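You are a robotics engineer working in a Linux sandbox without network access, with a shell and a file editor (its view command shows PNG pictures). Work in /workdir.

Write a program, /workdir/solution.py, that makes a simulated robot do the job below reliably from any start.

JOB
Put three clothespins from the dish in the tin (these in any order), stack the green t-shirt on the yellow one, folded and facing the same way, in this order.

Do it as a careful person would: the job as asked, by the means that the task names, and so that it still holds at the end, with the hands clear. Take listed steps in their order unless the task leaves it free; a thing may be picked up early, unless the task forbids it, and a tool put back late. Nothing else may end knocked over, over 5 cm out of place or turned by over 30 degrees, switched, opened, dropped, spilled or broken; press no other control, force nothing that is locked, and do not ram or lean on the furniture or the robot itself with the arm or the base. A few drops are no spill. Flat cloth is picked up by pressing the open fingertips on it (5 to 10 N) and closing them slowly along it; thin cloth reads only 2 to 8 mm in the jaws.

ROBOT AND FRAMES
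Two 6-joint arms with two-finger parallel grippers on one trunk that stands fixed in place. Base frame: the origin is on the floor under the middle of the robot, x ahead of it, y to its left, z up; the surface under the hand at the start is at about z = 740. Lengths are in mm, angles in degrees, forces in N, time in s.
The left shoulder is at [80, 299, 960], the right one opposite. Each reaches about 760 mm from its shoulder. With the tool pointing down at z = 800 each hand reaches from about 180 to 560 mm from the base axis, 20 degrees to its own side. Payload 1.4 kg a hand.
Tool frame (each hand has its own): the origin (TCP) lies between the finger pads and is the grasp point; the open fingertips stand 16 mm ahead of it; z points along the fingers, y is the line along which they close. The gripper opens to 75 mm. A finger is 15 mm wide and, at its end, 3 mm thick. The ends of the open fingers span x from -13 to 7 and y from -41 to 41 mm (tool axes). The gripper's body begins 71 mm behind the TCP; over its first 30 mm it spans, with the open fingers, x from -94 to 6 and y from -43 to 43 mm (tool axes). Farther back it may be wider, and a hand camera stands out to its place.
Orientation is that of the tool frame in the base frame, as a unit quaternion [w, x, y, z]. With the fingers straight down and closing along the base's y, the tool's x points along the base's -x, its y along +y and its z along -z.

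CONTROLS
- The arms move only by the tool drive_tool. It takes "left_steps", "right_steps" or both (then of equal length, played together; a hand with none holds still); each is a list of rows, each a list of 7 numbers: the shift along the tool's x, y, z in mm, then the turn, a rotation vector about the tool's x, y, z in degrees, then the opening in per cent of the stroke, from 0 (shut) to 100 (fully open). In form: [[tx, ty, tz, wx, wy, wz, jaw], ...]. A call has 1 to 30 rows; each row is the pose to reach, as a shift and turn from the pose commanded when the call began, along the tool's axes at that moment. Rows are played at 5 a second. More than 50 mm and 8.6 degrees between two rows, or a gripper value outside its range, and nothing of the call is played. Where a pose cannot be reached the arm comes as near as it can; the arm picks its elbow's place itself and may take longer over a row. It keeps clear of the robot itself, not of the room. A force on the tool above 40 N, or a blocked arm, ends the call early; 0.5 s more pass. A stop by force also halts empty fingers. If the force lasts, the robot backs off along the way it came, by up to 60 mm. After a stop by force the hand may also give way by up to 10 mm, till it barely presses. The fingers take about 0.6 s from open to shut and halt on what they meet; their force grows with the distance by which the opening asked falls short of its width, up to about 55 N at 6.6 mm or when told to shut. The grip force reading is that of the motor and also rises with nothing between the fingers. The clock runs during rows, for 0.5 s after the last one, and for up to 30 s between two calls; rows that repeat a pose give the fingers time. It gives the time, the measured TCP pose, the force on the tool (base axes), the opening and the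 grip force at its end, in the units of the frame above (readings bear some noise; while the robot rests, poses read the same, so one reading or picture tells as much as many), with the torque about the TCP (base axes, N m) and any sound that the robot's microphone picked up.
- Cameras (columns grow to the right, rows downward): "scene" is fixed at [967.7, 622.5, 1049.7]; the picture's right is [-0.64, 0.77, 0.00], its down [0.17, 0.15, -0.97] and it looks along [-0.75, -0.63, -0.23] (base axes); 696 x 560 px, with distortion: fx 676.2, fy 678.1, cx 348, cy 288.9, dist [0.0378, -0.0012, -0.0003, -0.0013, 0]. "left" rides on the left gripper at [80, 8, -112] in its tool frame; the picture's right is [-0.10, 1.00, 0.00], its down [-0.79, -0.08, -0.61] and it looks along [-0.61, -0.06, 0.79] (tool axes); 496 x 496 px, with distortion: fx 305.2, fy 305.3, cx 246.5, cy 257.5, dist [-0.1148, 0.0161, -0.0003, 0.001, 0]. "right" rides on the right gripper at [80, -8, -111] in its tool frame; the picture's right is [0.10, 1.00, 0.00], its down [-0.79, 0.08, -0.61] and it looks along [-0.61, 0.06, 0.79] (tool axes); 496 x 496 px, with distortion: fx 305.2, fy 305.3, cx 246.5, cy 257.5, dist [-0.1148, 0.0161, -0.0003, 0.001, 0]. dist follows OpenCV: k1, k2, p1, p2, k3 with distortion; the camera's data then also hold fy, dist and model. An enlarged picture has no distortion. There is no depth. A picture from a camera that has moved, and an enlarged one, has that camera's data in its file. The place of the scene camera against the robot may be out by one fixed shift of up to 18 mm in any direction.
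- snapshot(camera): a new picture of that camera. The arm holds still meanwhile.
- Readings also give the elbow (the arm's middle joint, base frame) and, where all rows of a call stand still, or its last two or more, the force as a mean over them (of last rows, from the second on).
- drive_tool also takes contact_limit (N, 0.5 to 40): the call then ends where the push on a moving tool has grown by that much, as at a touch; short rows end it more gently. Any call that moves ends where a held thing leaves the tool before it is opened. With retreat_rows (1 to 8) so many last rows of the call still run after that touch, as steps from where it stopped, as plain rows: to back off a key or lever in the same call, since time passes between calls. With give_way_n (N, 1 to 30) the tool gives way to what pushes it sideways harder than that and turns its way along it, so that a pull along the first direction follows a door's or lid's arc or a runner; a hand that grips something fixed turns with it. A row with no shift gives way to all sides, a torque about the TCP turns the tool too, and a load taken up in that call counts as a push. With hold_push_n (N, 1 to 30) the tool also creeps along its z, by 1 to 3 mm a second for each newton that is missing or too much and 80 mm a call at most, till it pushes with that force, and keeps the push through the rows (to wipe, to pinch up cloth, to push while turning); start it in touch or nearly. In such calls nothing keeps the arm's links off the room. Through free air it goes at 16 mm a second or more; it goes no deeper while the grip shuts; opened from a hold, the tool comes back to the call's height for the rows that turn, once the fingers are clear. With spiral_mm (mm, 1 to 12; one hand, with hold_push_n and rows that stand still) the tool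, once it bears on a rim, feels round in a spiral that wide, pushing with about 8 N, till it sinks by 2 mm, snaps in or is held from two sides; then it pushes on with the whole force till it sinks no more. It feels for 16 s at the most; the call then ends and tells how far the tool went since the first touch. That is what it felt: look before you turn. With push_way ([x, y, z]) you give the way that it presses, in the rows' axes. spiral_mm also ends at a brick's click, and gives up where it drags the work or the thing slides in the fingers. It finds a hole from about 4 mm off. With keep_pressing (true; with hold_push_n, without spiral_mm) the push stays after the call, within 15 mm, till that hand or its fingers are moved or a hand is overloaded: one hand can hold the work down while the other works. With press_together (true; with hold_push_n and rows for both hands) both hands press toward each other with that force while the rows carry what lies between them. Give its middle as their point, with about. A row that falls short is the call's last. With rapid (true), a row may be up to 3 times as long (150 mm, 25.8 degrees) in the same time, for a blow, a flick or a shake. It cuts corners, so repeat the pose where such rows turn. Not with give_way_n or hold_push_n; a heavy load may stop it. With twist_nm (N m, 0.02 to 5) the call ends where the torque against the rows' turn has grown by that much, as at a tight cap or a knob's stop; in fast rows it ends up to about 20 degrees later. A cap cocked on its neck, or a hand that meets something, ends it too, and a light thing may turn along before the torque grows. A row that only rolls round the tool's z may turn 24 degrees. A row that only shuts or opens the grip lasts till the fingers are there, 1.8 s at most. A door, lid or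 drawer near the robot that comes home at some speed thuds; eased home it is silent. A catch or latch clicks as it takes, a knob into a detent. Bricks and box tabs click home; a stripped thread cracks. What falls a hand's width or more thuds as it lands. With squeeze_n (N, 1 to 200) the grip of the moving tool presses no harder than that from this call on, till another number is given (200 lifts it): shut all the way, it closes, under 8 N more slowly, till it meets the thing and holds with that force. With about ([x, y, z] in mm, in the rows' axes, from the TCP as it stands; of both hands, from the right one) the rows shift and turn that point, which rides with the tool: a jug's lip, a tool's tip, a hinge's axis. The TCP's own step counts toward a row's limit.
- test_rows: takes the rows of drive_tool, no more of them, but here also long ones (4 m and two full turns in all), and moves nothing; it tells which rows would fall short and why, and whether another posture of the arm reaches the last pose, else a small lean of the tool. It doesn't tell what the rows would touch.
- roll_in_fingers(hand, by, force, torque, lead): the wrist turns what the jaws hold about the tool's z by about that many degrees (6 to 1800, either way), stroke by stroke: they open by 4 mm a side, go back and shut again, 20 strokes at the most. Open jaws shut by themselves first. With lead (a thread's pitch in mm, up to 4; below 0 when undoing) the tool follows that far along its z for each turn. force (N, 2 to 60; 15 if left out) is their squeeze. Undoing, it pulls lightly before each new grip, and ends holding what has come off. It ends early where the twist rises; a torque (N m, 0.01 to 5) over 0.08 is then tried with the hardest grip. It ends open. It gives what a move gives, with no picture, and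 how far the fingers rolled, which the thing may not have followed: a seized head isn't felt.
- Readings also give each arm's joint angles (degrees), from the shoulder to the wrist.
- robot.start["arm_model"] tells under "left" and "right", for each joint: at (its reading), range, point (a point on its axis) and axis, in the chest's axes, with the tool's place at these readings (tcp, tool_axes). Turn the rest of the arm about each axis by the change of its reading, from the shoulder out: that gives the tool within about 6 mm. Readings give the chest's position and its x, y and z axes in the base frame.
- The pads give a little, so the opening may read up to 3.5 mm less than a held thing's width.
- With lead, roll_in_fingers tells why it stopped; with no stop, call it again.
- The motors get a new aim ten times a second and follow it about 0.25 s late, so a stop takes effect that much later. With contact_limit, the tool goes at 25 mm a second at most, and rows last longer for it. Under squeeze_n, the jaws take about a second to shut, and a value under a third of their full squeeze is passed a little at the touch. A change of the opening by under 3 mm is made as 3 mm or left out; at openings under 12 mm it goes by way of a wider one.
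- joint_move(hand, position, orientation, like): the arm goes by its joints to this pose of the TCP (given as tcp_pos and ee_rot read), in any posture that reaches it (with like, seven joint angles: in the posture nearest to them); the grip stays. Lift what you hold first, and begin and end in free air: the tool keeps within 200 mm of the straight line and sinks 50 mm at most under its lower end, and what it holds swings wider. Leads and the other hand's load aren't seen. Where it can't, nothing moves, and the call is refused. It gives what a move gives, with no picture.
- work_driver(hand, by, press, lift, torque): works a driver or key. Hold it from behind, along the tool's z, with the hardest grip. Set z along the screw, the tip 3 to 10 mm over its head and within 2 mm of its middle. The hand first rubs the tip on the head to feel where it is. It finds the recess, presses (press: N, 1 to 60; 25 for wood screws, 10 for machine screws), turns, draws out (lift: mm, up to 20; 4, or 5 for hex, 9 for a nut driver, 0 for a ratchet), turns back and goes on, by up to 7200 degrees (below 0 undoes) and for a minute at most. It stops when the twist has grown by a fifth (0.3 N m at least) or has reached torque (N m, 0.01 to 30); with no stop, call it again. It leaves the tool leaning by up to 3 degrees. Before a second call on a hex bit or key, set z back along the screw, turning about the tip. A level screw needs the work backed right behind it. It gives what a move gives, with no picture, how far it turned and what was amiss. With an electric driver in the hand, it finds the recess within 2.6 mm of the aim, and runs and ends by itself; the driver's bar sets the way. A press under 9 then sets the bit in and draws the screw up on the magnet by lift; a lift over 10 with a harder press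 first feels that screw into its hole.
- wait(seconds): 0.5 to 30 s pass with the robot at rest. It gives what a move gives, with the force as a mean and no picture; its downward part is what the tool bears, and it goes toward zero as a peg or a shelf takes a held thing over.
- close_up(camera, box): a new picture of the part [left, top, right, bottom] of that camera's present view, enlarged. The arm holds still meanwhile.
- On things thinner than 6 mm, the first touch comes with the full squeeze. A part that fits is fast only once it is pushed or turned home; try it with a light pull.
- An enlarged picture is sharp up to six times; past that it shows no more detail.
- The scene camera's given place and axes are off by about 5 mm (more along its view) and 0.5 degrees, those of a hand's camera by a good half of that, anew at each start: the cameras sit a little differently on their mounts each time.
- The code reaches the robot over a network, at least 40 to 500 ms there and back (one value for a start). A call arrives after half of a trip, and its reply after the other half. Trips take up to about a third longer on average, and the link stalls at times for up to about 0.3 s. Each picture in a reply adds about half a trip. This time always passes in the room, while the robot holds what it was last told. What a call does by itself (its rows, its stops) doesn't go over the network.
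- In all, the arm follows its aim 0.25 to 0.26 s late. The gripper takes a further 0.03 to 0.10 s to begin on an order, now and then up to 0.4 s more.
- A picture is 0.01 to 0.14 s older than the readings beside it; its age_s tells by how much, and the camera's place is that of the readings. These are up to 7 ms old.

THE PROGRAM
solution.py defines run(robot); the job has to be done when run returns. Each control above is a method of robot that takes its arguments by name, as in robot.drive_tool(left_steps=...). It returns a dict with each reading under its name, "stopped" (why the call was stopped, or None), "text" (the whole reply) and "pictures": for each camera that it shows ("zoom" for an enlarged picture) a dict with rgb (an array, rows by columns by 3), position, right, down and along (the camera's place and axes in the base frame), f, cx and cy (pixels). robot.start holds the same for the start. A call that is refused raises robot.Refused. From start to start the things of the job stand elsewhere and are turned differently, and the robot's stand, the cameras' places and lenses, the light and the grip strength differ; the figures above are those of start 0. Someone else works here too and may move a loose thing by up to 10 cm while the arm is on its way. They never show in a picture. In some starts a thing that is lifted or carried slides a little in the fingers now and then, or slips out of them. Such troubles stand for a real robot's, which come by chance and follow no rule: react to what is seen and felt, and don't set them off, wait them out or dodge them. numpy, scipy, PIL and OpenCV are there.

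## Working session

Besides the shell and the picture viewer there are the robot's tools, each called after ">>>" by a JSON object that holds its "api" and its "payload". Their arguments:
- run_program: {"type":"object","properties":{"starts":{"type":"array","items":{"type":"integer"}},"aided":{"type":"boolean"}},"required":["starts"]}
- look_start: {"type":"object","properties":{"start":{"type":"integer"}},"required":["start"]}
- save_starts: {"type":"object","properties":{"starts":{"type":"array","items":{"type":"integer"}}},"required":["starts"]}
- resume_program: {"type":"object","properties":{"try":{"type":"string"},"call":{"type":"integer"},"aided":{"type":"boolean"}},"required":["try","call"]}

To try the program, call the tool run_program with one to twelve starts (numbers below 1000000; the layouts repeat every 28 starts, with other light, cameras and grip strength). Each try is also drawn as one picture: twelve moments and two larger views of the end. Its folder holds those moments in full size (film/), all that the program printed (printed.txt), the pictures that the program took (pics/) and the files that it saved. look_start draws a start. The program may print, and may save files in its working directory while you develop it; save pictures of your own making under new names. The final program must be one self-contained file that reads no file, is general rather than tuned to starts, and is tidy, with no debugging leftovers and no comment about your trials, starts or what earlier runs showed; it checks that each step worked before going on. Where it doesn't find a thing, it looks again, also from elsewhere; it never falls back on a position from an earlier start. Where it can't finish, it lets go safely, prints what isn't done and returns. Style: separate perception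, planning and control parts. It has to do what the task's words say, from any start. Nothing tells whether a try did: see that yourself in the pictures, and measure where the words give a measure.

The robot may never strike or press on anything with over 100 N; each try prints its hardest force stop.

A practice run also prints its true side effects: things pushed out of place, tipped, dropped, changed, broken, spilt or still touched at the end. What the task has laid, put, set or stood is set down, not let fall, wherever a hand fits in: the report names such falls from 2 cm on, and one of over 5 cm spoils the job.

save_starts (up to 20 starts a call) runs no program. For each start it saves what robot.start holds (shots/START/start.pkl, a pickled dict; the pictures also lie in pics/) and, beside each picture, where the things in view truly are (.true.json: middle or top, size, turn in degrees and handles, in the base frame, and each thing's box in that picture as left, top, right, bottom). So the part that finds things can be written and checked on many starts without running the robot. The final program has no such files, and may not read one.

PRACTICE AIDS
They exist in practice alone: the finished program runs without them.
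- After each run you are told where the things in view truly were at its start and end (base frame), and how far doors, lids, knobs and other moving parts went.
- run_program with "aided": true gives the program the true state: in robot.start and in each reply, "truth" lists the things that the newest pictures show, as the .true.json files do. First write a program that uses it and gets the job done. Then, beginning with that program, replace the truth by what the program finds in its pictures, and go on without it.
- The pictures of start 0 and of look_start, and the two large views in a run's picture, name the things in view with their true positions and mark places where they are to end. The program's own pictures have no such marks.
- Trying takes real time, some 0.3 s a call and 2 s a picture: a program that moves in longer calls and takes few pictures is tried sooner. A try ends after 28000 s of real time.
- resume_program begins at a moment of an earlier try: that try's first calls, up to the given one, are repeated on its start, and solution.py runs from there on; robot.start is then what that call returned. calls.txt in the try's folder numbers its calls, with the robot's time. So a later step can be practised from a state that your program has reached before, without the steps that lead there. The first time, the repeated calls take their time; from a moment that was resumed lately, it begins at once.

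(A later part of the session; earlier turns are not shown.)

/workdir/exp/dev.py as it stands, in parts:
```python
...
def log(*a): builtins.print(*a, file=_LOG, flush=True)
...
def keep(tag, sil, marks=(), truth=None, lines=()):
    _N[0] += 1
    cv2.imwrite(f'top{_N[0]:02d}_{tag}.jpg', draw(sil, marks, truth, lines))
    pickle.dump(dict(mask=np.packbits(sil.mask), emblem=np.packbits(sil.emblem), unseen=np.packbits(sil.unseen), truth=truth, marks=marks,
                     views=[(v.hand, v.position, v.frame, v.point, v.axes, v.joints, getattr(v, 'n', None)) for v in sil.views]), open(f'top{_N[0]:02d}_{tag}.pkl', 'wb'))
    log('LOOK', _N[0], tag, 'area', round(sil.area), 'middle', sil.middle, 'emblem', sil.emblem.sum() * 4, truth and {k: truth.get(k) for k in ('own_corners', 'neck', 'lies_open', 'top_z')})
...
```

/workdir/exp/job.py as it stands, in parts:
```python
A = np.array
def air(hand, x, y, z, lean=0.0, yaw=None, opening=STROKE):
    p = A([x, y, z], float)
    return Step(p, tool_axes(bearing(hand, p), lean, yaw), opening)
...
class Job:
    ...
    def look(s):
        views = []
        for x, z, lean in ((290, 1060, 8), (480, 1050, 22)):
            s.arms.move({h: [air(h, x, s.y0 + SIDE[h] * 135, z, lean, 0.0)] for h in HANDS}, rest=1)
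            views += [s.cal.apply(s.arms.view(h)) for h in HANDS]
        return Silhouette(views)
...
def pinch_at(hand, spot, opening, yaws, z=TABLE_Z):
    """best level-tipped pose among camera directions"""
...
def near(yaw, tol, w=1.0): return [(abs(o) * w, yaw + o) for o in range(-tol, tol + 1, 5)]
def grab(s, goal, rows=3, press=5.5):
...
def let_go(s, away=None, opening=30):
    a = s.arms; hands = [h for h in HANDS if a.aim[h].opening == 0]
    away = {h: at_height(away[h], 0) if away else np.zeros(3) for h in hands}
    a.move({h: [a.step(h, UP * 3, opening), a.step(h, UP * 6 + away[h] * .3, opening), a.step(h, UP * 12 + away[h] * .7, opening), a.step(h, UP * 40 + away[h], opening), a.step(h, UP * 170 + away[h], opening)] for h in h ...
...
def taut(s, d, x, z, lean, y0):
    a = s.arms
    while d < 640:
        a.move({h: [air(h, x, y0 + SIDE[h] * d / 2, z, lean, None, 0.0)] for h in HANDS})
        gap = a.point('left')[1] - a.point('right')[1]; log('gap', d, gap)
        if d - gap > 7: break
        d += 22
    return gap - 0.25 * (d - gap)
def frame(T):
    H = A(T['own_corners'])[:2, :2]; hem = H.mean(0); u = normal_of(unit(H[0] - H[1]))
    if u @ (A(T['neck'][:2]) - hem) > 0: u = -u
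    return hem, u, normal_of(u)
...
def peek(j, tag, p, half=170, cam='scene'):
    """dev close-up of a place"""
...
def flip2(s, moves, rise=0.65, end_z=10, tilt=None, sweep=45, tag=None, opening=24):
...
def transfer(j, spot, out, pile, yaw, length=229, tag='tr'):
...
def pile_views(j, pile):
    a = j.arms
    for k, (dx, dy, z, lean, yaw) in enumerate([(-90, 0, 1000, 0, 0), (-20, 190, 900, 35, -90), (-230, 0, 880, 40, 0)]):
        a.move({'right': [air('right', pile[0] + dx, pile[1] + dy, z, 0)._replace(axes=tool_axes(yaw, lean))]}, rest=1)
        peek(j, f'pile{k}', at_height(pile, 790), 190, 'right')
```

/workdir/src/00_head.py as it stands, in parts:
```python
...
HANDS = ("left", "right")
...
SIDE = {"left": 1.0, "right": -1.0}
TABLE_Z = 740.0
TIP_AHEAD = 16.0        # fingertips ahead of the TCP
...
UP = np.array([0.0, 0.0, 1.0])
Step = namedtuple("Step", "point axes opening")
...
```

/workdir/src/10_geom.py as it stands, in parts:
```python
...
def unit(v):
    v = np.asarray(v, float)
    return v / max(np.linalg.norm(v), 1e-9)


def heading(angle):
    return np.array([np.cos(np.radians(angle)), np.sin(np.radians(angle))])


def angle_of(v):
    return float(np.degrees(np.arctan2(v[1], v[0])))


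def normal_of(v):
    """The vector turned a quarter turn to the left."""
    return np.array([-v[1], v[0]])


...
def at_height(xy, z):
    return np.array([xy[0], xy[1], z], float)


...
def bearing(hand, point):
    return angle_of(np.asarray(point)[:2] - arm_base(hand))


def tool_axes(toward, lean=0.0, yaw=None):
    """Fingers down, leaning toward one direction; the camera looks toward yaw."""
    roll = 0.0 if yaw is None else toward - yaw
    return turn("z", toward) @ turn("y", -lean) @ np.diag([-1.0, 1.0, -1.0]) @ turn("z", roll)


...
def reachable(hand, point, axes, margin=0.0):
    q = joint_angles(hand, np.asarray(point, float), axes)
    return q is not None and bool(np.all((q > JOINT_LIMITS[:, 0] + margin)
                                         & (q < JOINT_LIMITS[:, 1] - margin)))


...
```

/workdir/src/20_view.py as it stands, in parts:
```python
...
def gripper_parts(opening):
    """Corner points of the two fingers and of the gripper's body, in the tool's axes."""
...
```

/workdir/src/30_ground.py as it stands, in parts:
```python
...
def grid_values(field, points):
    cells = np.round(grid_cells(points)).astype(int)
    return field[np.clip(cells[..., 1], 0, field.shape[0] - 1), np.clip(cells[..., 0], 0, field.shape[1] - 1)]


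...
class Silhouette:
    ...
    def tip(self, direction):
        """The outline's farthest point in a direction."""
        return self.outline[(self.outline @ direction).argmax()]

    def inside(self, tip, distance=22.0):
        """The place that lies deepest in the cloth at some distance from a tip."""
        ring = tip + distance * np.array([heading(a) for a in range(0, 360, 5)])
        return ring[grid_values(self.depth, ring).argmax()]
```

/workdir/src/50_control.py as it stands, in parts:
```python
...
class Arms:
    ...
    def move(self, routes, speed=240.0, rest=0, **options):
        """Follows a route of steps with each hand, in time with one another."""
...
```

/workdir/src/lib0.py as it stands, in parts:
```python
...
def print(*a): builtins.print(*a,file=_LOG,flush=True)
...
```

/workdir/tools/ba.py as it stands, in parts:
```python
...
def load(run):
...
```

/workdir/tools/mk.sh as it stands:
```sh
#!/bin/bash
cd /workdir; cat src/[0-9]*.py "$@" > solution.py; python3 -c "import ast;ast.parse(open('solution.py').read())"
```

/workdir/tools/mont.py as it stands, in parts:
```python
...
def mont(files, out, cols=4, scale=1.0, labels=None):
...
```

View /workdir/v/a.jpg

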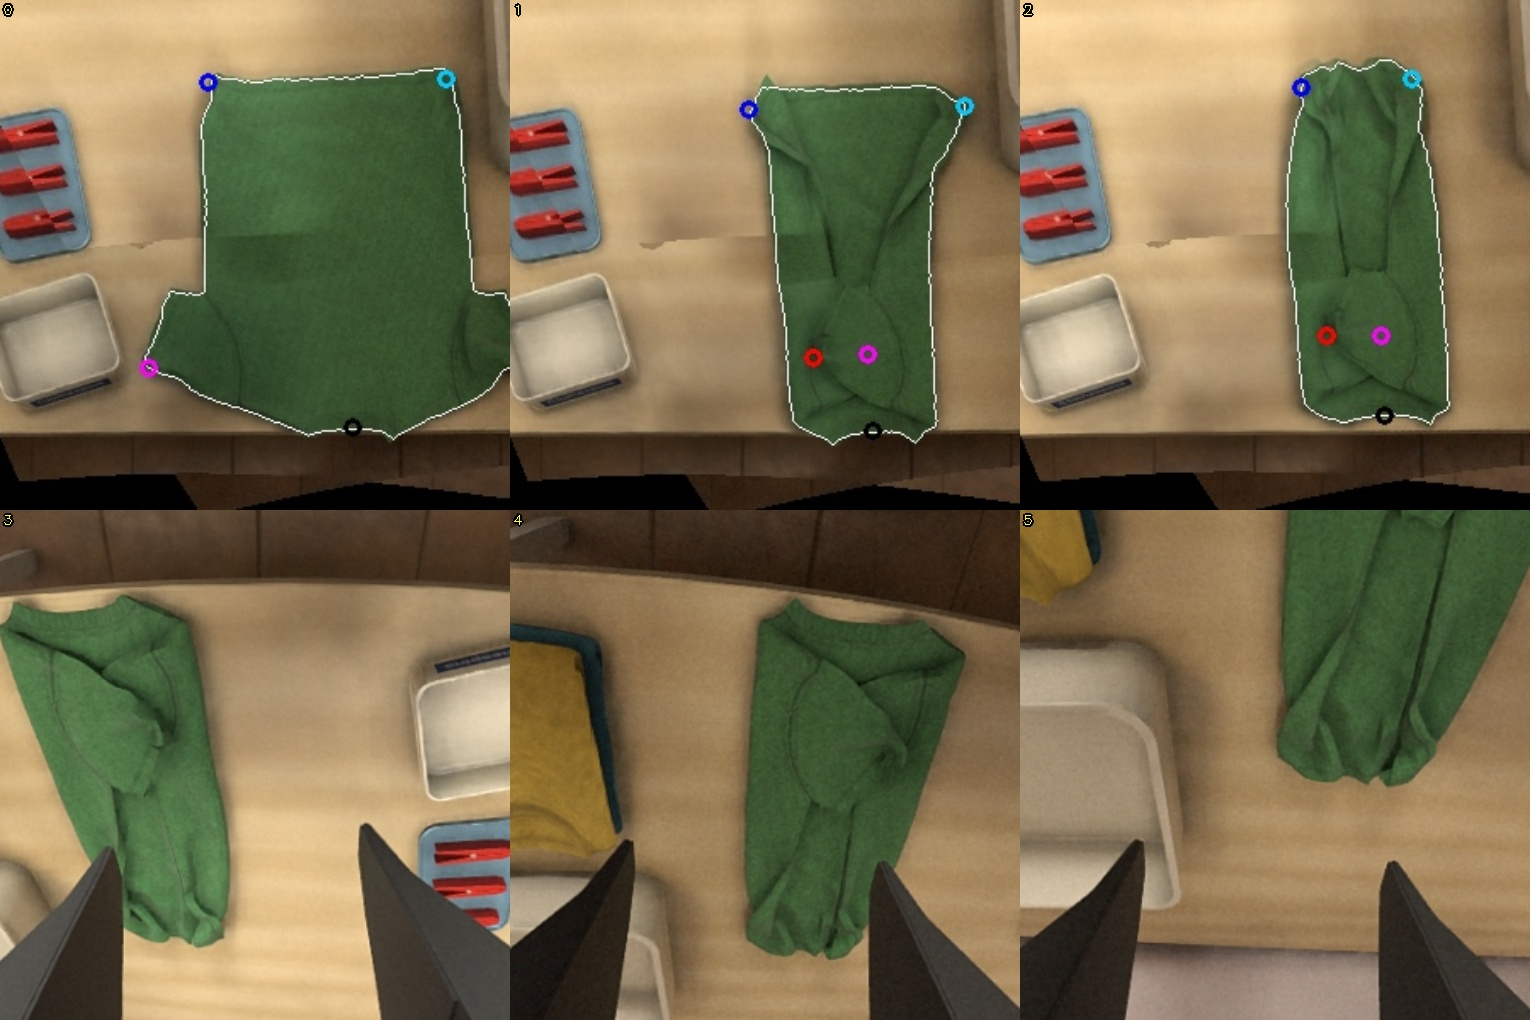

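```bash
cd /workdir && cat >> exp/job.py <<'E'
def best_pinch(spot, opening, yaws, hands=HANDS):
    opts = []
    for h in hands:
        try:
            st = pinch_at(h, spot, opening, yaws); opts.append((np.degrees(np.arccos(-st.axes[2, 2])), h, st))
        except TypeError: pass
    return opts
def last_inside(sil, start, way, n=300):
    line = start + way * np.arange(n)[:, None]; return line[grid_values(sil.mask, line)][-1]
E
cat > exp/e7.py <<'E'
def go(robot):
    j = Job(robot); a = j.arms; tr = lambda: robot.truth.get('green t-shirt'); j.scene = robot.snapshot(camera='scene')['pictures']['scene']
    sil = j.look()
    if tr()['lies_open'] < .8:
        H = sorted(A(tr()['own_corners'])[:2, :2], key=lambda p: -p[1]); P = [sil.inside(p, 16) for p in H]; keep('hem', sil, P, tr())
        grab(j, {h: pinch_at(h, p, 40, near(bearing(h, p), 10)) for h, p in zip(HANDS, P)})
        u = heading(5); v = normal_of(u); o = A([232., -120.])
        def go(*W, **kw): a.move({h: [air(h, *(o + u * s + v * SIDE[h] * d / 2), z, lean, None, 0.0) for d, s, z, lean in W] for h in HANDS}, **kw)
        go((230, 250, 950, 30), (230, 100, 1180, 45))
        d = taut(j, 255, 330, 1180, 45, -112)
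        go((d, 20, 1180, 45), (d, 30, 1120, 40), (d, 210, 940, 35), (d, 345, 800, 35), (d, 400, 760, 35), speed=200)
        let_go(j, {h: A([12., 0]) for h in HANDS})
        sil = j.look()
    keep('flat', sil, [], tr()); log('FLAT')
    hem, u, v = frame(tr()); hem = hem + v * ((sil.middle - hem) @ v); hem = last_inside(sil, hem - u * 60, u); F = 92
    for h in HANDS:
        g = SIDE[h]; edge = last_inside(sil, hem - u * 22, v * g); p = edge - v * g * 10; side = (p - hem) @ v
        d = -v * 2 * (side - g * F) + v * g * 10 - u * 12
        grab(j, {h: pinch_at(h, p, 36, near(angle_of(u), 25, 1))})
        flip2(j, {h: d}, rise=.9, end_z=3, sweep=35)
    sil = j.look(); keep('corners', sil, [], tr())
    for h in HANDS:
        g = SIDE[h]; p = last_inside(sil, hem - u * 315, v * g) - v * g * 11; side = (p - hem) @ v
        grab(j, {h: pinch_at(h, p, 40, near(angle_of(u) + g * 10, 15))})
        flip2(j, {h: -v * 2 * (side - g * F) + v * g * 14}, end_z=4 + 4 * (h == 'right'))
    sil = j.look(); keep('sides', sil, [], tr()); peek(j, 'strip', at_height(sil.middle, 750), 260)
    out = {h: unit(u + v * SIDE[h]) for h in HANDS}
    P = {h: sil.tip(out[h]) - out[h] * 18 for h in HANDS}
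    grab(j, {h: pinch_at(h, p, 50, near(angle_of(u) - SIDE[h] * 45, 25, 1)) for h, p in P.items()}); peek(j, 'got', at_height(hem, 760))
    flip2(j, {h: -u * 335 for h in HANDS}, end_z=14, tag='hem')
    sil = j.look(); keep('packet', sil, [], tr())
    edge = last_inside(sil, sil.middle, u)
    Y = robot.truth['folded yellow t-shirt']; pile = A(Y['centre'][:2])
    transfer(j, edge - u * 18, u, pile, Y['yaw'] + 90)
    pile_views(j, pile); log(tr())
E
tools/mk.sh exp/dev.py exp/job.py exp/e7.py; cat > tools/show.py <<'E'
import sys,glob,cv2; sys.path.insert(0,'/workdir/tools'); from mont import mont
R=sys.argv[1] if len(sys.argv)>1 else sorted(glob.glob('runs/*'))[-1]
T=sorted(glob.glob(R+'/top*.jpg')); Z=sorted(glob.glob(R+'/z*.jpg'))
ims=[cv2.resize(cv2.imread(f)[50:330,130:410],(470,470)) for f in T]
for f in Z:
    im=cv2.imread(f); k=470/max(im.shape[:2]); ims.append(cv2.resize(im,None,fx=k,fy=k,interpolation=cv2.INTER_AREA))
mont(ims,'v/a.jpg',4,1.0,[f.split('/')[-1][:-4] for f in T+Z])
E
```

```text
(no output)
```

>>> {"api": "resume_program", "payload": {"try": "006_start20", "call": 70, "aided": true}}

```text
start 20: the program ran to its end; ended at 223 s after 56 calls; force stops 1, the hardest at 53 N; side effects: wash tin is still touched; picture: runs/009_start20/film.png
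truly, at the start (base frame, mm): clothespin middle [514.0, 228.0, 752.0], turned -79.0 degrees; wash tin top [366.0, 199.0, 744.0], turned -73.0 degrees; clothespin middle [616.0, 249.0, 752.0], turned -79.0 degrees; clothespin middle [565.0, 239.0, 752.0], turned -79.0 degrees; green t-shirt middle [490.0, -83.0, 775.0], its own corners (two of the hem, then the upper outer ends) [[483.0, -127.0, 741.0], [463.0, -77.0, 742.0], [481.0, 32.0, 741.0], [548.0, -123.0, 741.0]], the middle of its top edge [491.0, -54.0, 796.0], 18% lying open; tin middle [366.0, 199.0, 762.0], turned -73.0 degrees; dish middle [565.0, 239.0, 744.0], turned -79.0 degrees
truly, at the end (base frame, mm): clothespin middle [514.0, 228.0, 752.0], turned -79.0 degrees; clothespin middle [616.0, 249.0, 752.0], turned -79.0 degrees; clothespin middle [565.0, 239.0, 752.0], turned -79.0 degrees; green t-shirt middle [440.0, -113.0, 746.0], its own corners (two of the hem, then the upper outer ends) [[631.0, -61.0, 758.0], [629.0, -122.0, 759.0], [377.0, -274.0, 742.0], [315.0, 105.0, 750.0]], the middle of its top edge [262.0, -146.0, 725.0], 77% lying open; tin middle [368.0, 204.0, 762.0], turned -73.0 degrees; folded yellow t-shirt middle [432.0, -438.0, 771.0], turned -88.0 degrees; folded blue t-shirt middle [431.0, -434.0, 750.0], turned -90.0 degrees; dish middle [565.0, 239.0, 744.0], turned -79.0 degrees
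^^^^^^
  File "solution.py", line 557, in _play
    raise Failure(f"a move was stopped: {trouble}")
<run_path>.Failure: a move was stopped: stopped in row 3 (left hand): the force on the tool passed its limit at 53 N (the readings are from after the stop); the commanded pose is now the measured one
```

```bash
cd /workdir; R=$(ls -d runs/* | tail -1); python3 tools/show.py; grep -E "GOT|pinch_at|closing|Fail|LOOK|name" $R/log.txt | cut -c1-400
```

```text
LOOK 1 hem area 92184 middle [431.3 -98. ] emblem 0 {'own_corners': [[592.0, 41.0, 750.0], [555.0, -240.0, 745.0], [339.0, -311.0, 742.0], [342.0, 87.0, 751.0]], 'neck': [379.0, -124.0, 750.0], 'lies_open': 0.63, 'top_z': 783.0}
pinch_at left [579.7  30.7] (-27.389160909459815, 24)
pinch_at right [ 542.7 -229.7] (8.283726040417665, 4)
GOT {'left': 3.3, 'right': 4.5}
LOOK 2 flat area 134308 middle [ 447.6 -108.9] emblem 0 {'own_corners': [[642.0, 48.0, 750.0], [665.0, -230.0, 742.0], [374.0, -274.0, 742.0], [302.0, 102.0, 751.0]], 'neck': [262.0, -148.0, 722.0], 'lies_open': 0.91, 'top_z': 777.0}
pinch_at left [625.7  38.2] (4.729526910885593, 38)
GOT {'left': 3.6}
pinch_at right [ 647.7 -226.8] (4.729526910885593, 26)
GOT {'right': 2.7}
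LOOK 3 corners area 113304 middle [ 427.9 -111.5] emblem 0 {'own_corners': [[631.0, -61.0, 758.0], [629.0, -122.0, 759.0], [377.0, -274.0, 742.0], [315.0, 105.0, 750.0]], 'neck': [262.0, -146.0, 725.0], 'lies_open': 0.77, 'top_z': 778.0}
pinch_at left [326.7  99.8] (14.729526910885593, 0)
    grab(j, {h: pinch_at(h, p, 40, near(angle_of(u) + g * 10, 15))})
    raise Failure(f"a move was stopped: {trouble}")
<run_path>.Failure: a move was stopped: stopped in row 3 (left hand): the force on the tool passed its limit at 53 N (the readings are from after the stop); the commanded pose is now the measured one
```

View /workdir/v/a.jpg

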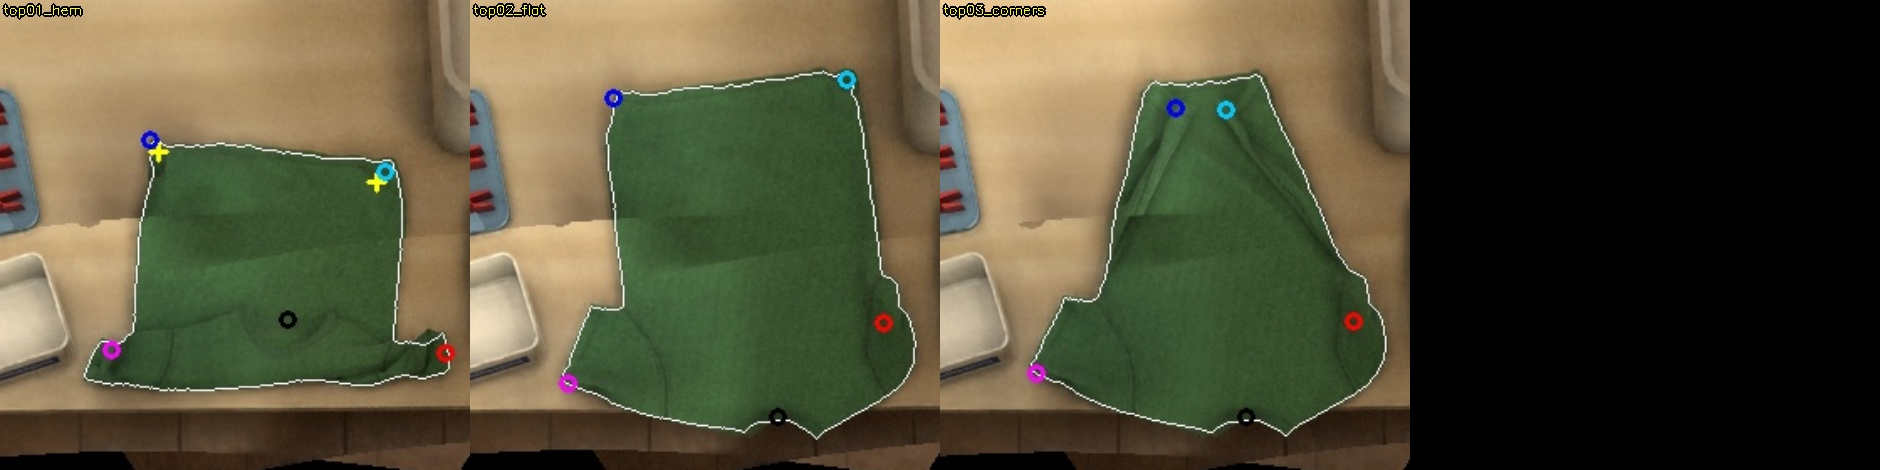

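```bash
cd /workdir && cat > src/40_plan.py <<'E'
# ----------------------------------------------------------------------------
# Planning: poses of the hands
# ----------------------------------------------------------------------------

class Box(namedtuple("Box", "middle yaw size top")):
    """A thing that stands on the table; its first side lies along yaw."""

    def axes(self):
        return np.array([heading(self.yaw), heading(self.yaw + 90)])

    def corners(self):
        return self.middle + np.array([[1, 1], [-1, 1], [-1, -1], [1, -1]]) * self.size / 2 @ self.axes()

    def distance(self, points):
        beyond = np.abs((np.asarray(points)[..., :2] - self.middle) @ self.axes().T) - np.array(self.size) / 2
        return np.linalg.norm(np.maximum(beyond, 0), axis=-1)


def hand_points(step):
    """Points all over the outside of a gripper and its camera."""
    body, *fingers = gripper_parts(step.opening)
    shares = np.linspace(0, 1, 9)[:, None, None]
    points = [(finger[:4] + shares * (finger[4:] - finger[:4])).reshape(-1, 3) for finger in fingers]
    points.append((body[:4] + shares * (body[4:] - body[:4])).reshape(-1, 3))
    points.append(np.array([[80 + x, y, -112 + z] for x in (-20, 20) for y in (-28, 28) for z in (-20, 20)]))
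    return np.concatenate(points) @ step.axes.T + step.point


def is_clear(step, boxes, margin=7.0):
    points = hand_points(step)
    return not any(np.any((box.distance(points) < margin) & (points[:, 2] < box.top + margin)) for box in boxes)


def tips_at(spot, z, axes, opening):
    """The step that sets the fingertips at a spot and height."""
    return Step(at_height(spot, z) - TIP_AHEAD * axes[:, 2] - 7 * min(axes[2, 0], 0) * UP, axes, opening)


def plan_pinch(hand, spot, opening, yaw, play, boxes, z=TABLE_Z):
    """The handiest pose with both fingertips level at a spot, and its cost; None if there is none."""
    choices = [(abs(off) + abs(lean), yaw + off, lean) for off in range(-play, play + 1, 5) for lean in range(-12, 49, 2)]
    for cost, toward, lean in sorted(choices):
        step = tips_at(spot, z, tool_axes(toward, lean), opening)
        if all(reachable(hand, step.point + rise * UP, step.axes, 2) for rise in (0, 30)) and is_clear(step, boxes):
            return step, cost
    return None


E
cat >> exp/job.py <<'E'
def true_boxes(T):
    B = []
    for n, pad in (('tin', 0), ('folded yellow t-shirt', 0), ('folded blue t-shirt', 0), ('washing basket', 0)):
        if n in T: t = T[n]; B.append(Box(A(t['centre'][:2]), t['yaw'], A(t['size'][:2]), t['foot_top_z'][1]))
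    return B
def edge_pinch(j, h, edge, inward, opening, yaw, play, first=10):
    for d in range(first, 70, 3):
        r = plan_pinch(h, edge + inward * d, opening, yaw, play, true_boxes(j.r.truth))
        if r: log('pinch_at', h, edge, d, r[1]); return r[0], edge + inward * d
E
python3 - <<'E'
s=open('/workdir/exp/e7.py').read()
i=s.index("    for h in HANDS:\n        g = SIDE[h]; edge"); k=s.index("    sil = j.look(); keep('sides'")
s=s[:i]+'''    for h in HANDS:
        g = SIDE[h]; st, p = edge_pinch(j, h, last_inside(sil, hem - u * 22, v * g), -v * g, 28, angle_of(u), 25, 6); side = (p - hem) @ v
        grab(j, {h: st})
        flip2(j, {h: -v * 2 * (side - g * F) + v * g * 16 - u * 10}, rise=.9, end_z=6, sweep=22, opening=18)
    sil = j.look(); keep('corners', sil, [], tr())
    for h in HANDS:
        g = SIDE[h]; st, p = edge_pinch(j, h, last_inside(sil, hem - u * 305, v * g), -v * g, 36, angle_of(u) + g * 10, 15); side = (p - hem) @ v
        grab(j, {h: st})
        flip2(j, {h: -v * 2 * (side - g * F) + v * g * 16}, end_z=4 + 4 * (h == 'right'))
'''+s[k:]
open('/workdir/exp/e7.py','w').write(s)
E
tools/mk.sh exp/dev.py exp/job.py exp/e7.py; grep -B3 "LOOK 2" runs/009_start20/log.txt | cut -c1-40; grep -E "t=|^$" /dev/null; awk '$4=="drive_tool"' runs/009_start20/calls.txt | sed -n '44,62p' | tr '\n' ';'; python3 -c "
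import pickle
C=pickle.load(open('runs/009_start20/log.pkl','rb'))
print([t for c in C for t in c[2].get('truth',[]) if 'basket' in t['name']][:1])"
```

```text
#29 t=180.3 real=119 rows=7 L [629.2  45
#30 t=183.0 real=122 rows=10 L [ 291.1  
#33 t=185.1 real=124 rows=5 L [ 478.3   
LOOK 2 flat area 134308 middle [ 447.6 -
76 147.8 s drive_tool;79 150.6 s drive_tool;82 153.6 s drive_tool;86 159.9 s drive_tool;89 162.0 s drive_tool;92 166.1 s drive_tool;93 167.3 s drive_tool;94 169.1 s drive_tool;95 172.0 s drive_tool;96 172.9 s drive_tool;97 173.7 s drive_tool;98 178.2 s drive_tool;99 180.3 s drive_tool;100 183.0 s drive_tool;103 185.1 s drive_tool;106 188.7 s drive_tool;107 190.7 s drive_tool;108 192.1 s drive_tool;109 194.1 s drive_tool;[{'name': 'washing basket', 'centre': [715.0, -454.0, 790.0], 'size': [330.0, 260.0, 100.0], 'yaw': -87.0, 'tilt': 0, 'foot_top_z': [740.0, 840.0]}]
```

```bash
cd /workdir; ls; ls src exp tools runs; wc -l src/*.py exp/*.py solution.py
```

```text
exp
pics
runs
shots
solution.py
src
start0
tools
v
exp:
dev.py
e1.py
e2.py
e3.py
e4.py
e5.py
e6.py
e7.py
job.py

runs:
003_start1
004_start1
004_start12
004_start20
004_start6
005_start1
005_start18
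005_start2
005_start25
006_start0
006_start1
006_start12
006_start15
006_start2
006_start20
006_start23
006_start25
006_start26
006_start27
006_start6
006_start9
007_start20
008_start20
009_start20

src:
00_head.py
10_geom.py
20_view.py
30_ground.py
40_plan.py
50_control.py
lib0.py

tools:
ba.py
ba2.py
cal1.py
cal2.py
camerr.py
col.py
fake.py
kin.py
mk.sh
mont.py
show.py
t1.py
    27 src/00_head.py
   105 src/10_geom.py
   275 src/20_view.py
    77 src/30_ground.py
    48 src/40_plan.py
    75 src/50_control.py
   107 src/lib0.py
    57 exp/dev.py
    26 exp/e1.py
    26 exp/e2.py
    43 exp/e3.py
    93 exp/e4.py
    25 exp/e5.py
    25 exp/e6.py
    34 exp/e7.py
   192 exp/job.py
   890 solution.py
  2125 total
```

```bash
cd /workdir; cat src/00_head.py src/10_geom.py src/20_view.py
```

```text
"""Puts three clothespins in the tin, then spreads, folds and stacks the green t-shirt.

Parts: geometry, perception, planning, control, and the job's steps.
Lengths are in mm and angles in degrees, in the robot's base frame.
"""
from collections import namedtuple

import cv2
import numpy as np
from scipy.optimize import least_squares
from scipy.spatial.transform import Rotation

HANDS = ("left", "right")
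OTHER = {"left": "right", "right": "left"}
SIDE = {"left": 1.0, "right": -1.0}
TABLE_Z = 740.0
TIP_AHEAD = 16.0        # fingertips ahead of the TCP
STROKE = 75.0           # widest opening of a gripper
UP = np.array([0.0, 0.0, 1.0])

Step = namedtuple("Step", "point axes opening")


class Failure(Exception):
    """A step that could not be done."""


# ----------------------------------------------------------------------------
# Geometry
# ----------------------------------------------------------------------------

JOINT_LIMITS = np.array([[-145, 170], [-85, 115], [5, 172], [-86, 86], [5, 175], [-115, 115]])
UPPER_ARM, FOREARM, FOREARM_BEND = 264.0, 252.2, 13.76
WRIST, HAND_LENGTH, HAND_OFFSET = 74.0, 166.3, 44.0
LONGEST_REACH = 506.0   # shoulder to wrist


def turn(axis, angle):
    c, s = np.cos(np.radians(angle)), np.sin(np.radians(angle))
    if axis == "y":
        return np.array([[c, 0, s], [0, 1, 0], [-s, 0, c]])
    return np.array([[c, -s, 0], [s, c, 0], [0, 0, 1]])


def twist(vector):
    return cv2.Rodrigues(np.radians(np.asarray(vector, float)))[0]


def twist_between(axes, other):
    """The rotation vector, in the first axes, that turns them into the other."""
    return Rotation.from_matrix(axes.T @ other).as_rotvec(degrees=True)


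def unit(v):
    v = np.asarray(v, float)
    return v / max(np.linalg.norm(v), 1e-9)


def heading(angle):
    return np.array([np.cos(np.radians(angle)), np.sin(np.radians(angle))])


def angle_of(v):
    return float(np.degrees(np.arctan2(v[1], v[0])))


def normal_of(v):
    """The vector turned a quarter turn to the left."""
    return np.array([-v[1], v[0]])


def wrap(angle, period=360.0):
    return (angle + period / 2) % period - period / 2


def at_height(xy, z):
    return np.array([xy[0], xy[1], z], float)


def arm_base(hand):
    return np.array([60.0, 300.0 * SIDE[hand]])


def bearing(hand, point):
    return angle_of(np.asarray(point)[:2] - arm_base(hand))


def tool_axes(toward, lean=0.0, yaw=None):
    """Fingers down, leaning toward one direction; the camera looks toward yaw."""
    roll = 0.0 if yaw is None else toward - yaw
    return turn("z", toward) @ turn("y", -lean) @ np.diag([-1.0, 1.0, -1.0]) @ turn("z", roll)


def joint_angles(hand, point, axes):
    """The six joint angles of a tool pose, or None beyond the arm's reach."""
    wrist = point - HAND_LENGTH * axes[:, 2] - HAND_OFFSET * axes[:, 0]
    offset = wrist[:2] - arm_base(hand)
    swing = angle_of(offset)
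    local = turn("z", -swing) @ axes
    yaw = np.degrees(np.arcsin(np.clip(local[1, 2], -1, 1)))
    pitch = np.degrees(np.arctan2(-local[2, 2], local[0, 2]))
    out, up = np.array([np.linalg.norm(offset) - 20, wrist[2] - 960]) - WRIST * heading(-pitch)
    span = np.hypot(out, up)
    if not 60 < span < LONGEST_REACH:
        return None
    bend = np.arccos((span ** 2 - UPPER_ARM ** 2 - FOREARM ** 2) / (2 * UPPER_ARM * FOREARM))
    shoulder = np.degrees(np.arctan2(out, up) - np.arctan2(
        FOREARM * np.sin(bend), UPPER_ARM + FOREARM * np.cos(bend)))
    elbow = np.degrees(bend) + FOREARM_BEND
    rest = (turn("y", pitch) @ turn("z", yaw)).T @ local
    roll = np.degrees(np.arctan2(rest[2, 1], rest[1, 1]))
    side = SIDE[hand]
    return np.array([-side * swing, shoulder, elbow, pitch - shoulder - elbow + 90,
                     90 + side * yaw, -side * roll])


def reachable(hand, point, axes, margin=0.0):
    q = joint_angles(hand, np.asarray(point, float), axes)
    return q is not None and bool(np.all((q > JOINT_LIMITS[:, 0] + margin)
                                         & (q < JOINT_LIMITS[:, 1] - margin)))


def within_reach(hand, point, axes):
    """The tool axes, leaned just enough for the arm to reach the point."""
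    toward = turn("z", bearing(hand, point))
    for lean in sorted(range(-60, 126, 2), key=abs):
        leaned = toward @ turn("y", -lean) @ toward.T @ axes
        if reachable(hand, point, leaned):
            return leaned
    raise Failure(f"the {hand} arm does not reach {np.round(point)}")


# ----------------------------------------------------------------------------
# Perception: pictures, colours and the cameras' true aim
# ----------------------------------------------------------------------------

def gripper_parts(opening):
    """Corner points of the two fingers and of the gripper's body, in the tool's axes."""
    parts = [np.array([[x, y, z] for x in (-94, 6) for y in (-52, 52) for z in (-66, -110)], float)]
    for side in (-1, 1):
        inner = side * opening / 2
        parts.append(np.array([[x, inner + side * y, z] for z, xs, thickness in
                               ((TIP_AHEAD, (-13, 7), 3), (-71, (-60, 8), 21))
                               for x in xs for y in (0, thickness)]))
    return parts


class View:
    """One picture of a hand camera, with the tool pose at which it was taken."""

    def __init__(self, hand, picture, point, axes, joints, opening):
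        self.hand, self.rgb = hand, picture["rgb"]
        self.point, self.axes, self.joints = point, axes, joints
        self.read_position = np.array(picture["position"], float)
        self.read_frame = np.column_stack([picture["right"], picture["down"], picture["along"]])
        self.position, self.frame = self.read_position, self.read_frame
        self.focal = np.array([picture["f"], picture.get("fy", picture["f"])])
        self.centre = np.array([picture["cx"], picture["cy"]])
        self.distortion = np.array(picture.get("dist", np.zeros(5)), float)
        self.clear = self._clear_of_gripper(opening)
        self._colours = None

    def _clear_of_gripper(self, opening):
        clear = np.ones(self.rgb.shape[:2], np.uint8)
        for part in gripper_parts(opening):
            corners = self.pixels(part @ self.axes.T + self.point).round().astype(np.int32)
            cv2.fillConvexPoly(clear, cv2.convexHull(corners), 0)
        clear = cv2.erode(clear, disc(8))
        clear[:2] = clear[-2:] = 0
        clear[:, :2] = clear[:, -2:] = 0
        return clear > 0

    def aim(self, error, slack=None):
        """Corrects the camera's pose for the wrist's pitch, yaw and roll error and its mount."""
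        before_roll = self.axes @ turn("z", SIDE[self.hand] * self.joints[-1])
        shift = twist(before_roll @ (error[:3] if slack is None else error[:3] + slack))
        self.frame = shift @ self.read_frame
        self.position = self.point + shift @ (self.read_position - self.point + self.axes @ error[3:6])
        return self

    def rays(self, pixels):
        matrix = np.array([[self.focal[0], 0, self.centre[0]], [0, self.focal[1], self.centre[1]], [0, 0, 1]])
        flat = cv2.undistortPoints(np.float64(pixels).reshape(-1, 1, 2), matrix, self.distortion)
        return np.column_stack([flat.reshape(-1, 2), np.ones(len(flat))])

    def hit(self, rays, z):
        """Where rays (camera axes) meet a level plane."""
        way = rays @ self.frame.T
        return self.position[:2] + way[:, :2] * ((z - self.position[2]) / np.minimum(way[:, 2], -0.02))[:, None]

    def pixels(self, points):
        local = (points - self.position) @ self.frame
        flat = local[..., :2] / np.maximum(local[..., 2:], 1.0)
        radius = np.minimum((flat ** 2).sum(-1, keepdims=True), 3.0)
        return flat * (1 + self.distortion[0] * radius + self.distortion[1] * radius ** 2) * self.focal + self.centre

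    def colours(self):
        """Redness, blueness and brightness of each pixel, measured against the table top."""
        if self._colours is None:
            smooth = cv2.GaussianBlur(self.rgb.astype(np.float32), (0, 0), 0.8) + 4
            red, blue = np.log(smooth[..., 0] / smooth[..., 1]), np.log(smooth[..., 2] / smooth[..., 1])
            light = smooth[..., 1]
            wood = self.clear & (red > -0.02) & (red < 0.36) & (blue < -0.12) & (blue > -0.58)
            if wood.sum() > 500:
                wood &= light > 0.8 * np.percentile(light[wood], 85)
                table = np.median(smooth[wood], axis=0)
            else:
                table = np.array([190.0, 168.0, 125.0])
            self._colours = (red - np.log(table[0] / table[1]), blue - np.log(table[2] / table[1]), light / table[1])
        return self._colours

    def mask(self, colour):
        red, blue, light = self.colours()
        found = {
            "green": lambda: (red < -0.24) & (blue < 0.12),
            "red": lambda: red > 0.5,
            "blue": lambda: (red < -0.2) & (blue > 0.22) & (light > 0.33),
            "yellow": lambda: (blue < -0.3) & (red > -0.1) & (red < 0.12 - 0.12 * blue) & (light > 0.4),
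            "grey": lambda: (red > -0.19) & (red < 0.03) & (blue > 0.085) & (light > 0.4),
            "wood": lambda: (np.abs(red) < 0.12) & (blue > -0.25) & (blue < 0.13) & (light > 0.45),
        }[colour]()
        return found & self.clear


def blobs(mask, least_area=20):
    """The connected parts of a mask, largest first."""
    count, labels, stats, _ = cv2.connectedComponentsWithStats(mask.astype(np.uint8))
    order = sorted(range(1, count), key=lambda k: -stats[k, cv2.CC_STAT_AREA])
    return [labels == k for k in order if stats[k, cv2.CC_STAT_AREA] >= least_area]


def disc(radius):
    size = 2 * int(round(radius)) + 1
    return cv2.getStructuringElement(cv2.MORPH_ELLIPSE, (size, size))


def grown(mask, radius):
    return cv2.dilate(mask.astype(np.uint8), disc(radius)) > 0


def shrunk(mask, radius):
    return cv2.erode(mask.astype(np.uint8), disc(radius)) > 0


def outline_of(mask):
    contours, _ = cv2.findContours(mask.astype(np.uint8), cv2.RETR_EXTERNAL, cv2.CHAIN_APPROX_NONE)
    return max(contours, key=cv2.contourArea)[:, 0]


def filled(mask):
    result = np.zeros(mask.shape, np.uint8)
    contours, _ = cv2.findContours(mask.astype(np.uint8), cv2.RETR_EXTERNAL, cv2.CHAIN_APPROX_NONE)
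    cv2.drawContours(result, contours, -1, 1, -1)
    return result > 0


COMPASS = np.array([heading(a) for a in range(0, 360, 15)])
LANDMARKS = {"blue": (TABLE_Z + 2, TABLE_Z + 8), "yellow": (TABLE_Z + 28, TABLE_Z + 38)}
EDGE_BANDS = {"near": (120.0, 400.0), "far": (680.0, 1500.0)}


class Sighting:
    """The outline of the dish (blue) or of the pile's top shirt (yellow) in one view."""

    def __init__(self, view, colour, mask):
        self.view, self.colour = view, colour
        hidden = grown(~view.clear | view.mask("green"), 4)
        hull = cv2.convexHull(outline_of(mask))[:, 0]
        self.rays = view.rays(hull)
        free = ~hidden[hull[:, 1], hull[:, 0]]
        valid = free[(view.hit(self.rays, LANDMARKS[colour][1]) @ COMPASS.T).argmax(0)]
        self.valid = valid[:12] & valid[12:]

    def extents(self):
        """How far the thing reaches in each compass direction."""
        return np.min([(self.view.hit(self.rays, z) @ COMPASS.T).max(0) for z in LANDMARKS[self.colour]], axis=0)

    def middles(self):
        extents = self.extents()
        return (extents[:12] - extents[12:]) / 2

    def widths(self):
        extents = self.extents()
        return extents[:12] + extents[12:]


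def sight(view, colour):
    """The dish or the yellow shirt in a view, told by colour and size."""
    mask = view.mask(colour)
    if colour == "blue":
        mask = (mask | (view.mask("red") & grown(mask, 6))) & ~grown(shrunk(view.mask("yellow"), 2), 25)
        mask = shrunk(grown(mask, 2), 2)
    for blob in blobs(grown(shrunk(mask, 1), 1), 300)[:3]:
        flat = view.hit(view.rays(outline_of(blob)), LANDMARKS[colour][1])
        area, middle = cv2.contourArea(flat.astype(np.float32)), flat.mean(0)
        least, most = (7000, 30000) if colour == "blue" else (14000, 70000)
        if least < area < most and 250 < middle[0] < 800:
            return Sighting(view, colour, blob)
    return None


def table_edges(view):
    """Rays to the table's near and far edge, as far as the view shows them."""
    wood = view.mask("wood")
    rim = np.zeros(wood.shape, np.uint8)
    for blob in blobs(grown(shrunk(wood, 2), 2), 1500):
        cv2.polylines(rim, [outline_of(blob)], True, 1)
    rim[grown(~view.clear, 3)] = 0
    rows, columns = np.nonzero(rim)
    if len(rows) < 50:
        return {}
    rays = view.rays(np.column_stack([columns, rows]))
    flat = view.hit(rays, TABLE_Z)
    rng, edges = np.random.default_rng(0), {}
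    for name, (least, most) in EDGE_BANDS.items():
        band = np.flatnonzero((flat[:, 0] > least) & (flat[:, 0] < most))
        if len(band) < 80:
            continue
        first, second = rng.choice(band, (2, 300))
        run = flat[first] - flat[second]
        lengthwise = (np.abs(run[:, 1]) > 120) & (np.abs(run[:, 0]) < 0.3 * np.abs(run[:, 1]))
        if not lengthwise.any():
            continue
        planes = np.cross(rays[first], rays[second])[lengthwise]
        planes /= np.linalg.norm(planes, axis=1, keepdims=True)
        offsets = planes @ rays.T * view.focal[0]
        beyond = np.minimum((offsets > 4).mean(1), (offsets < -4).mean(1))
        support = (np.abs(offsets[:, band]) < 1.0) & (beyond < 0.04)[:, None]
        best = band[support[support.sum(1).argmax()]]
        if len(best) >= 80:
            best = best[np.argsort(flat[best, 1])]
            edges[name] = np.array([rays[part].mean(0) for part in np.array_split(best, 6)])
    return edges


class Calibration:
    """What is wrong with the hand cameras' read poses, found from the table's edges, dish and pile."""

    ERROR_SPREAD = np.array([4.0, 4.0, 4.0, 2.5, 2.5, 2.5])
    SLACK = 0.3

    def __init__(self, views):
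        self.error = {hand: np.zeros(6) for hand in HANDS}
        self.table = np.array([260.0, 950.0, 0.0])
        self.sightings = [s for view in views for s in (sight(view, "blue"), sight(view, "yellow")) if s is not None]
        self._drop_partly_hidden()
        edges = [table_edges(view) for view in views]

        def misfit(x, scale):
            self.error = {"left": x[:6] * self.ERROR_SPREAD, "right": x[6:12] * self.ERROR_SPREAD}
            self.table = np.array([260.0, 950.0, 0.0]) + x[12:15] * [100, 200, 6]
            parts = []
            for k, view in enumerate(views):
                view.aim(self.error[view.hand], x[15 + 3 * k:18 + 3 * k] * self.SLACK)
                parts.append(self._edge_misfit(view, edges[k]))
            for colour in LANDMARKS:
                group = [s for s in self.sightings if s.colour == colour]
                if len(group) > 1:
                    middles, valid = np.array([s.middles() for s in group]), np.array([s.valid for s in group])
                    mean = (middles * valid).sum(0) / np.maximum(valid.sum(0), 1)
                    parts.append((middles - mean)[valid] / 2.0)
            return np.concatenate([soft(np.concatenate(parts), scale), x])

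        x = np.zeros(15 + 3 * len(views))
        for scale in (20.0, 4.0, 1.5):
            x = least_squares(misfit, x, args=(scale,), max_nfev=8).x
        self.residual = float(np.median(np.abs(misfit(x, 1.5)[:-len(x)])))

    def _drop_partly_hidden(self):
        for colour in LANDMARKS:
            group = [s for s in self.sightings if s.colour == colour]
            if len(group) > 2:
                widths = np.ma.array([s.widths() for s in group], mask=[~s.valid for s in group])
                usual = np.ma.median(widths, axis=0).filled(1.0)
                for s in group:
                    s.valid &= np.abs(s.widths() / usual - 1) < 0.15

    def _edge_misfit(self, view, edges):
        """How far, in half pixels, the seen edges lie from the table's."""
        parts = [np.zeros(0)]
        for name, rays in edges.items():
            anchor = np.array([self.table[0 if name == "near" else 1], 0.0, TABLE_Z])
            plane = unit(np.cross(anchor - view.position, np.append(heading(90 + self.table[2]), 0.0)))
            parts.append(rays @ view.frame.T @ plane * view.focal[0] * 2)
        return np.concatenate(parts)

    def apply(self, view):
        """Aims a new view, with a last correction from the table's edges."""
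        error = self.error[view.hand]
        edges = table_edges(view.aim(error))

        def misfit(x):
            view.aim(error, x * self.SLACK)
            return np.concatenate([soft(self._edge_misfit(view, edges), 3.0), x])

        misfit(least_squares(misfit, np.zeros(3), max_nfev=8).x)
        return view

    def near_edge(self, y):
        return self.table[0] - y * np.tan(np.radians(self.table[2]))


def soft(residuals, scale):
    """Residuals whose squares grow only slowly past scale, so that outliers count little."""
    return np.sign(residuals) * scale * np.sqrt(np.log1p((residuals / scale) ** 2))
```

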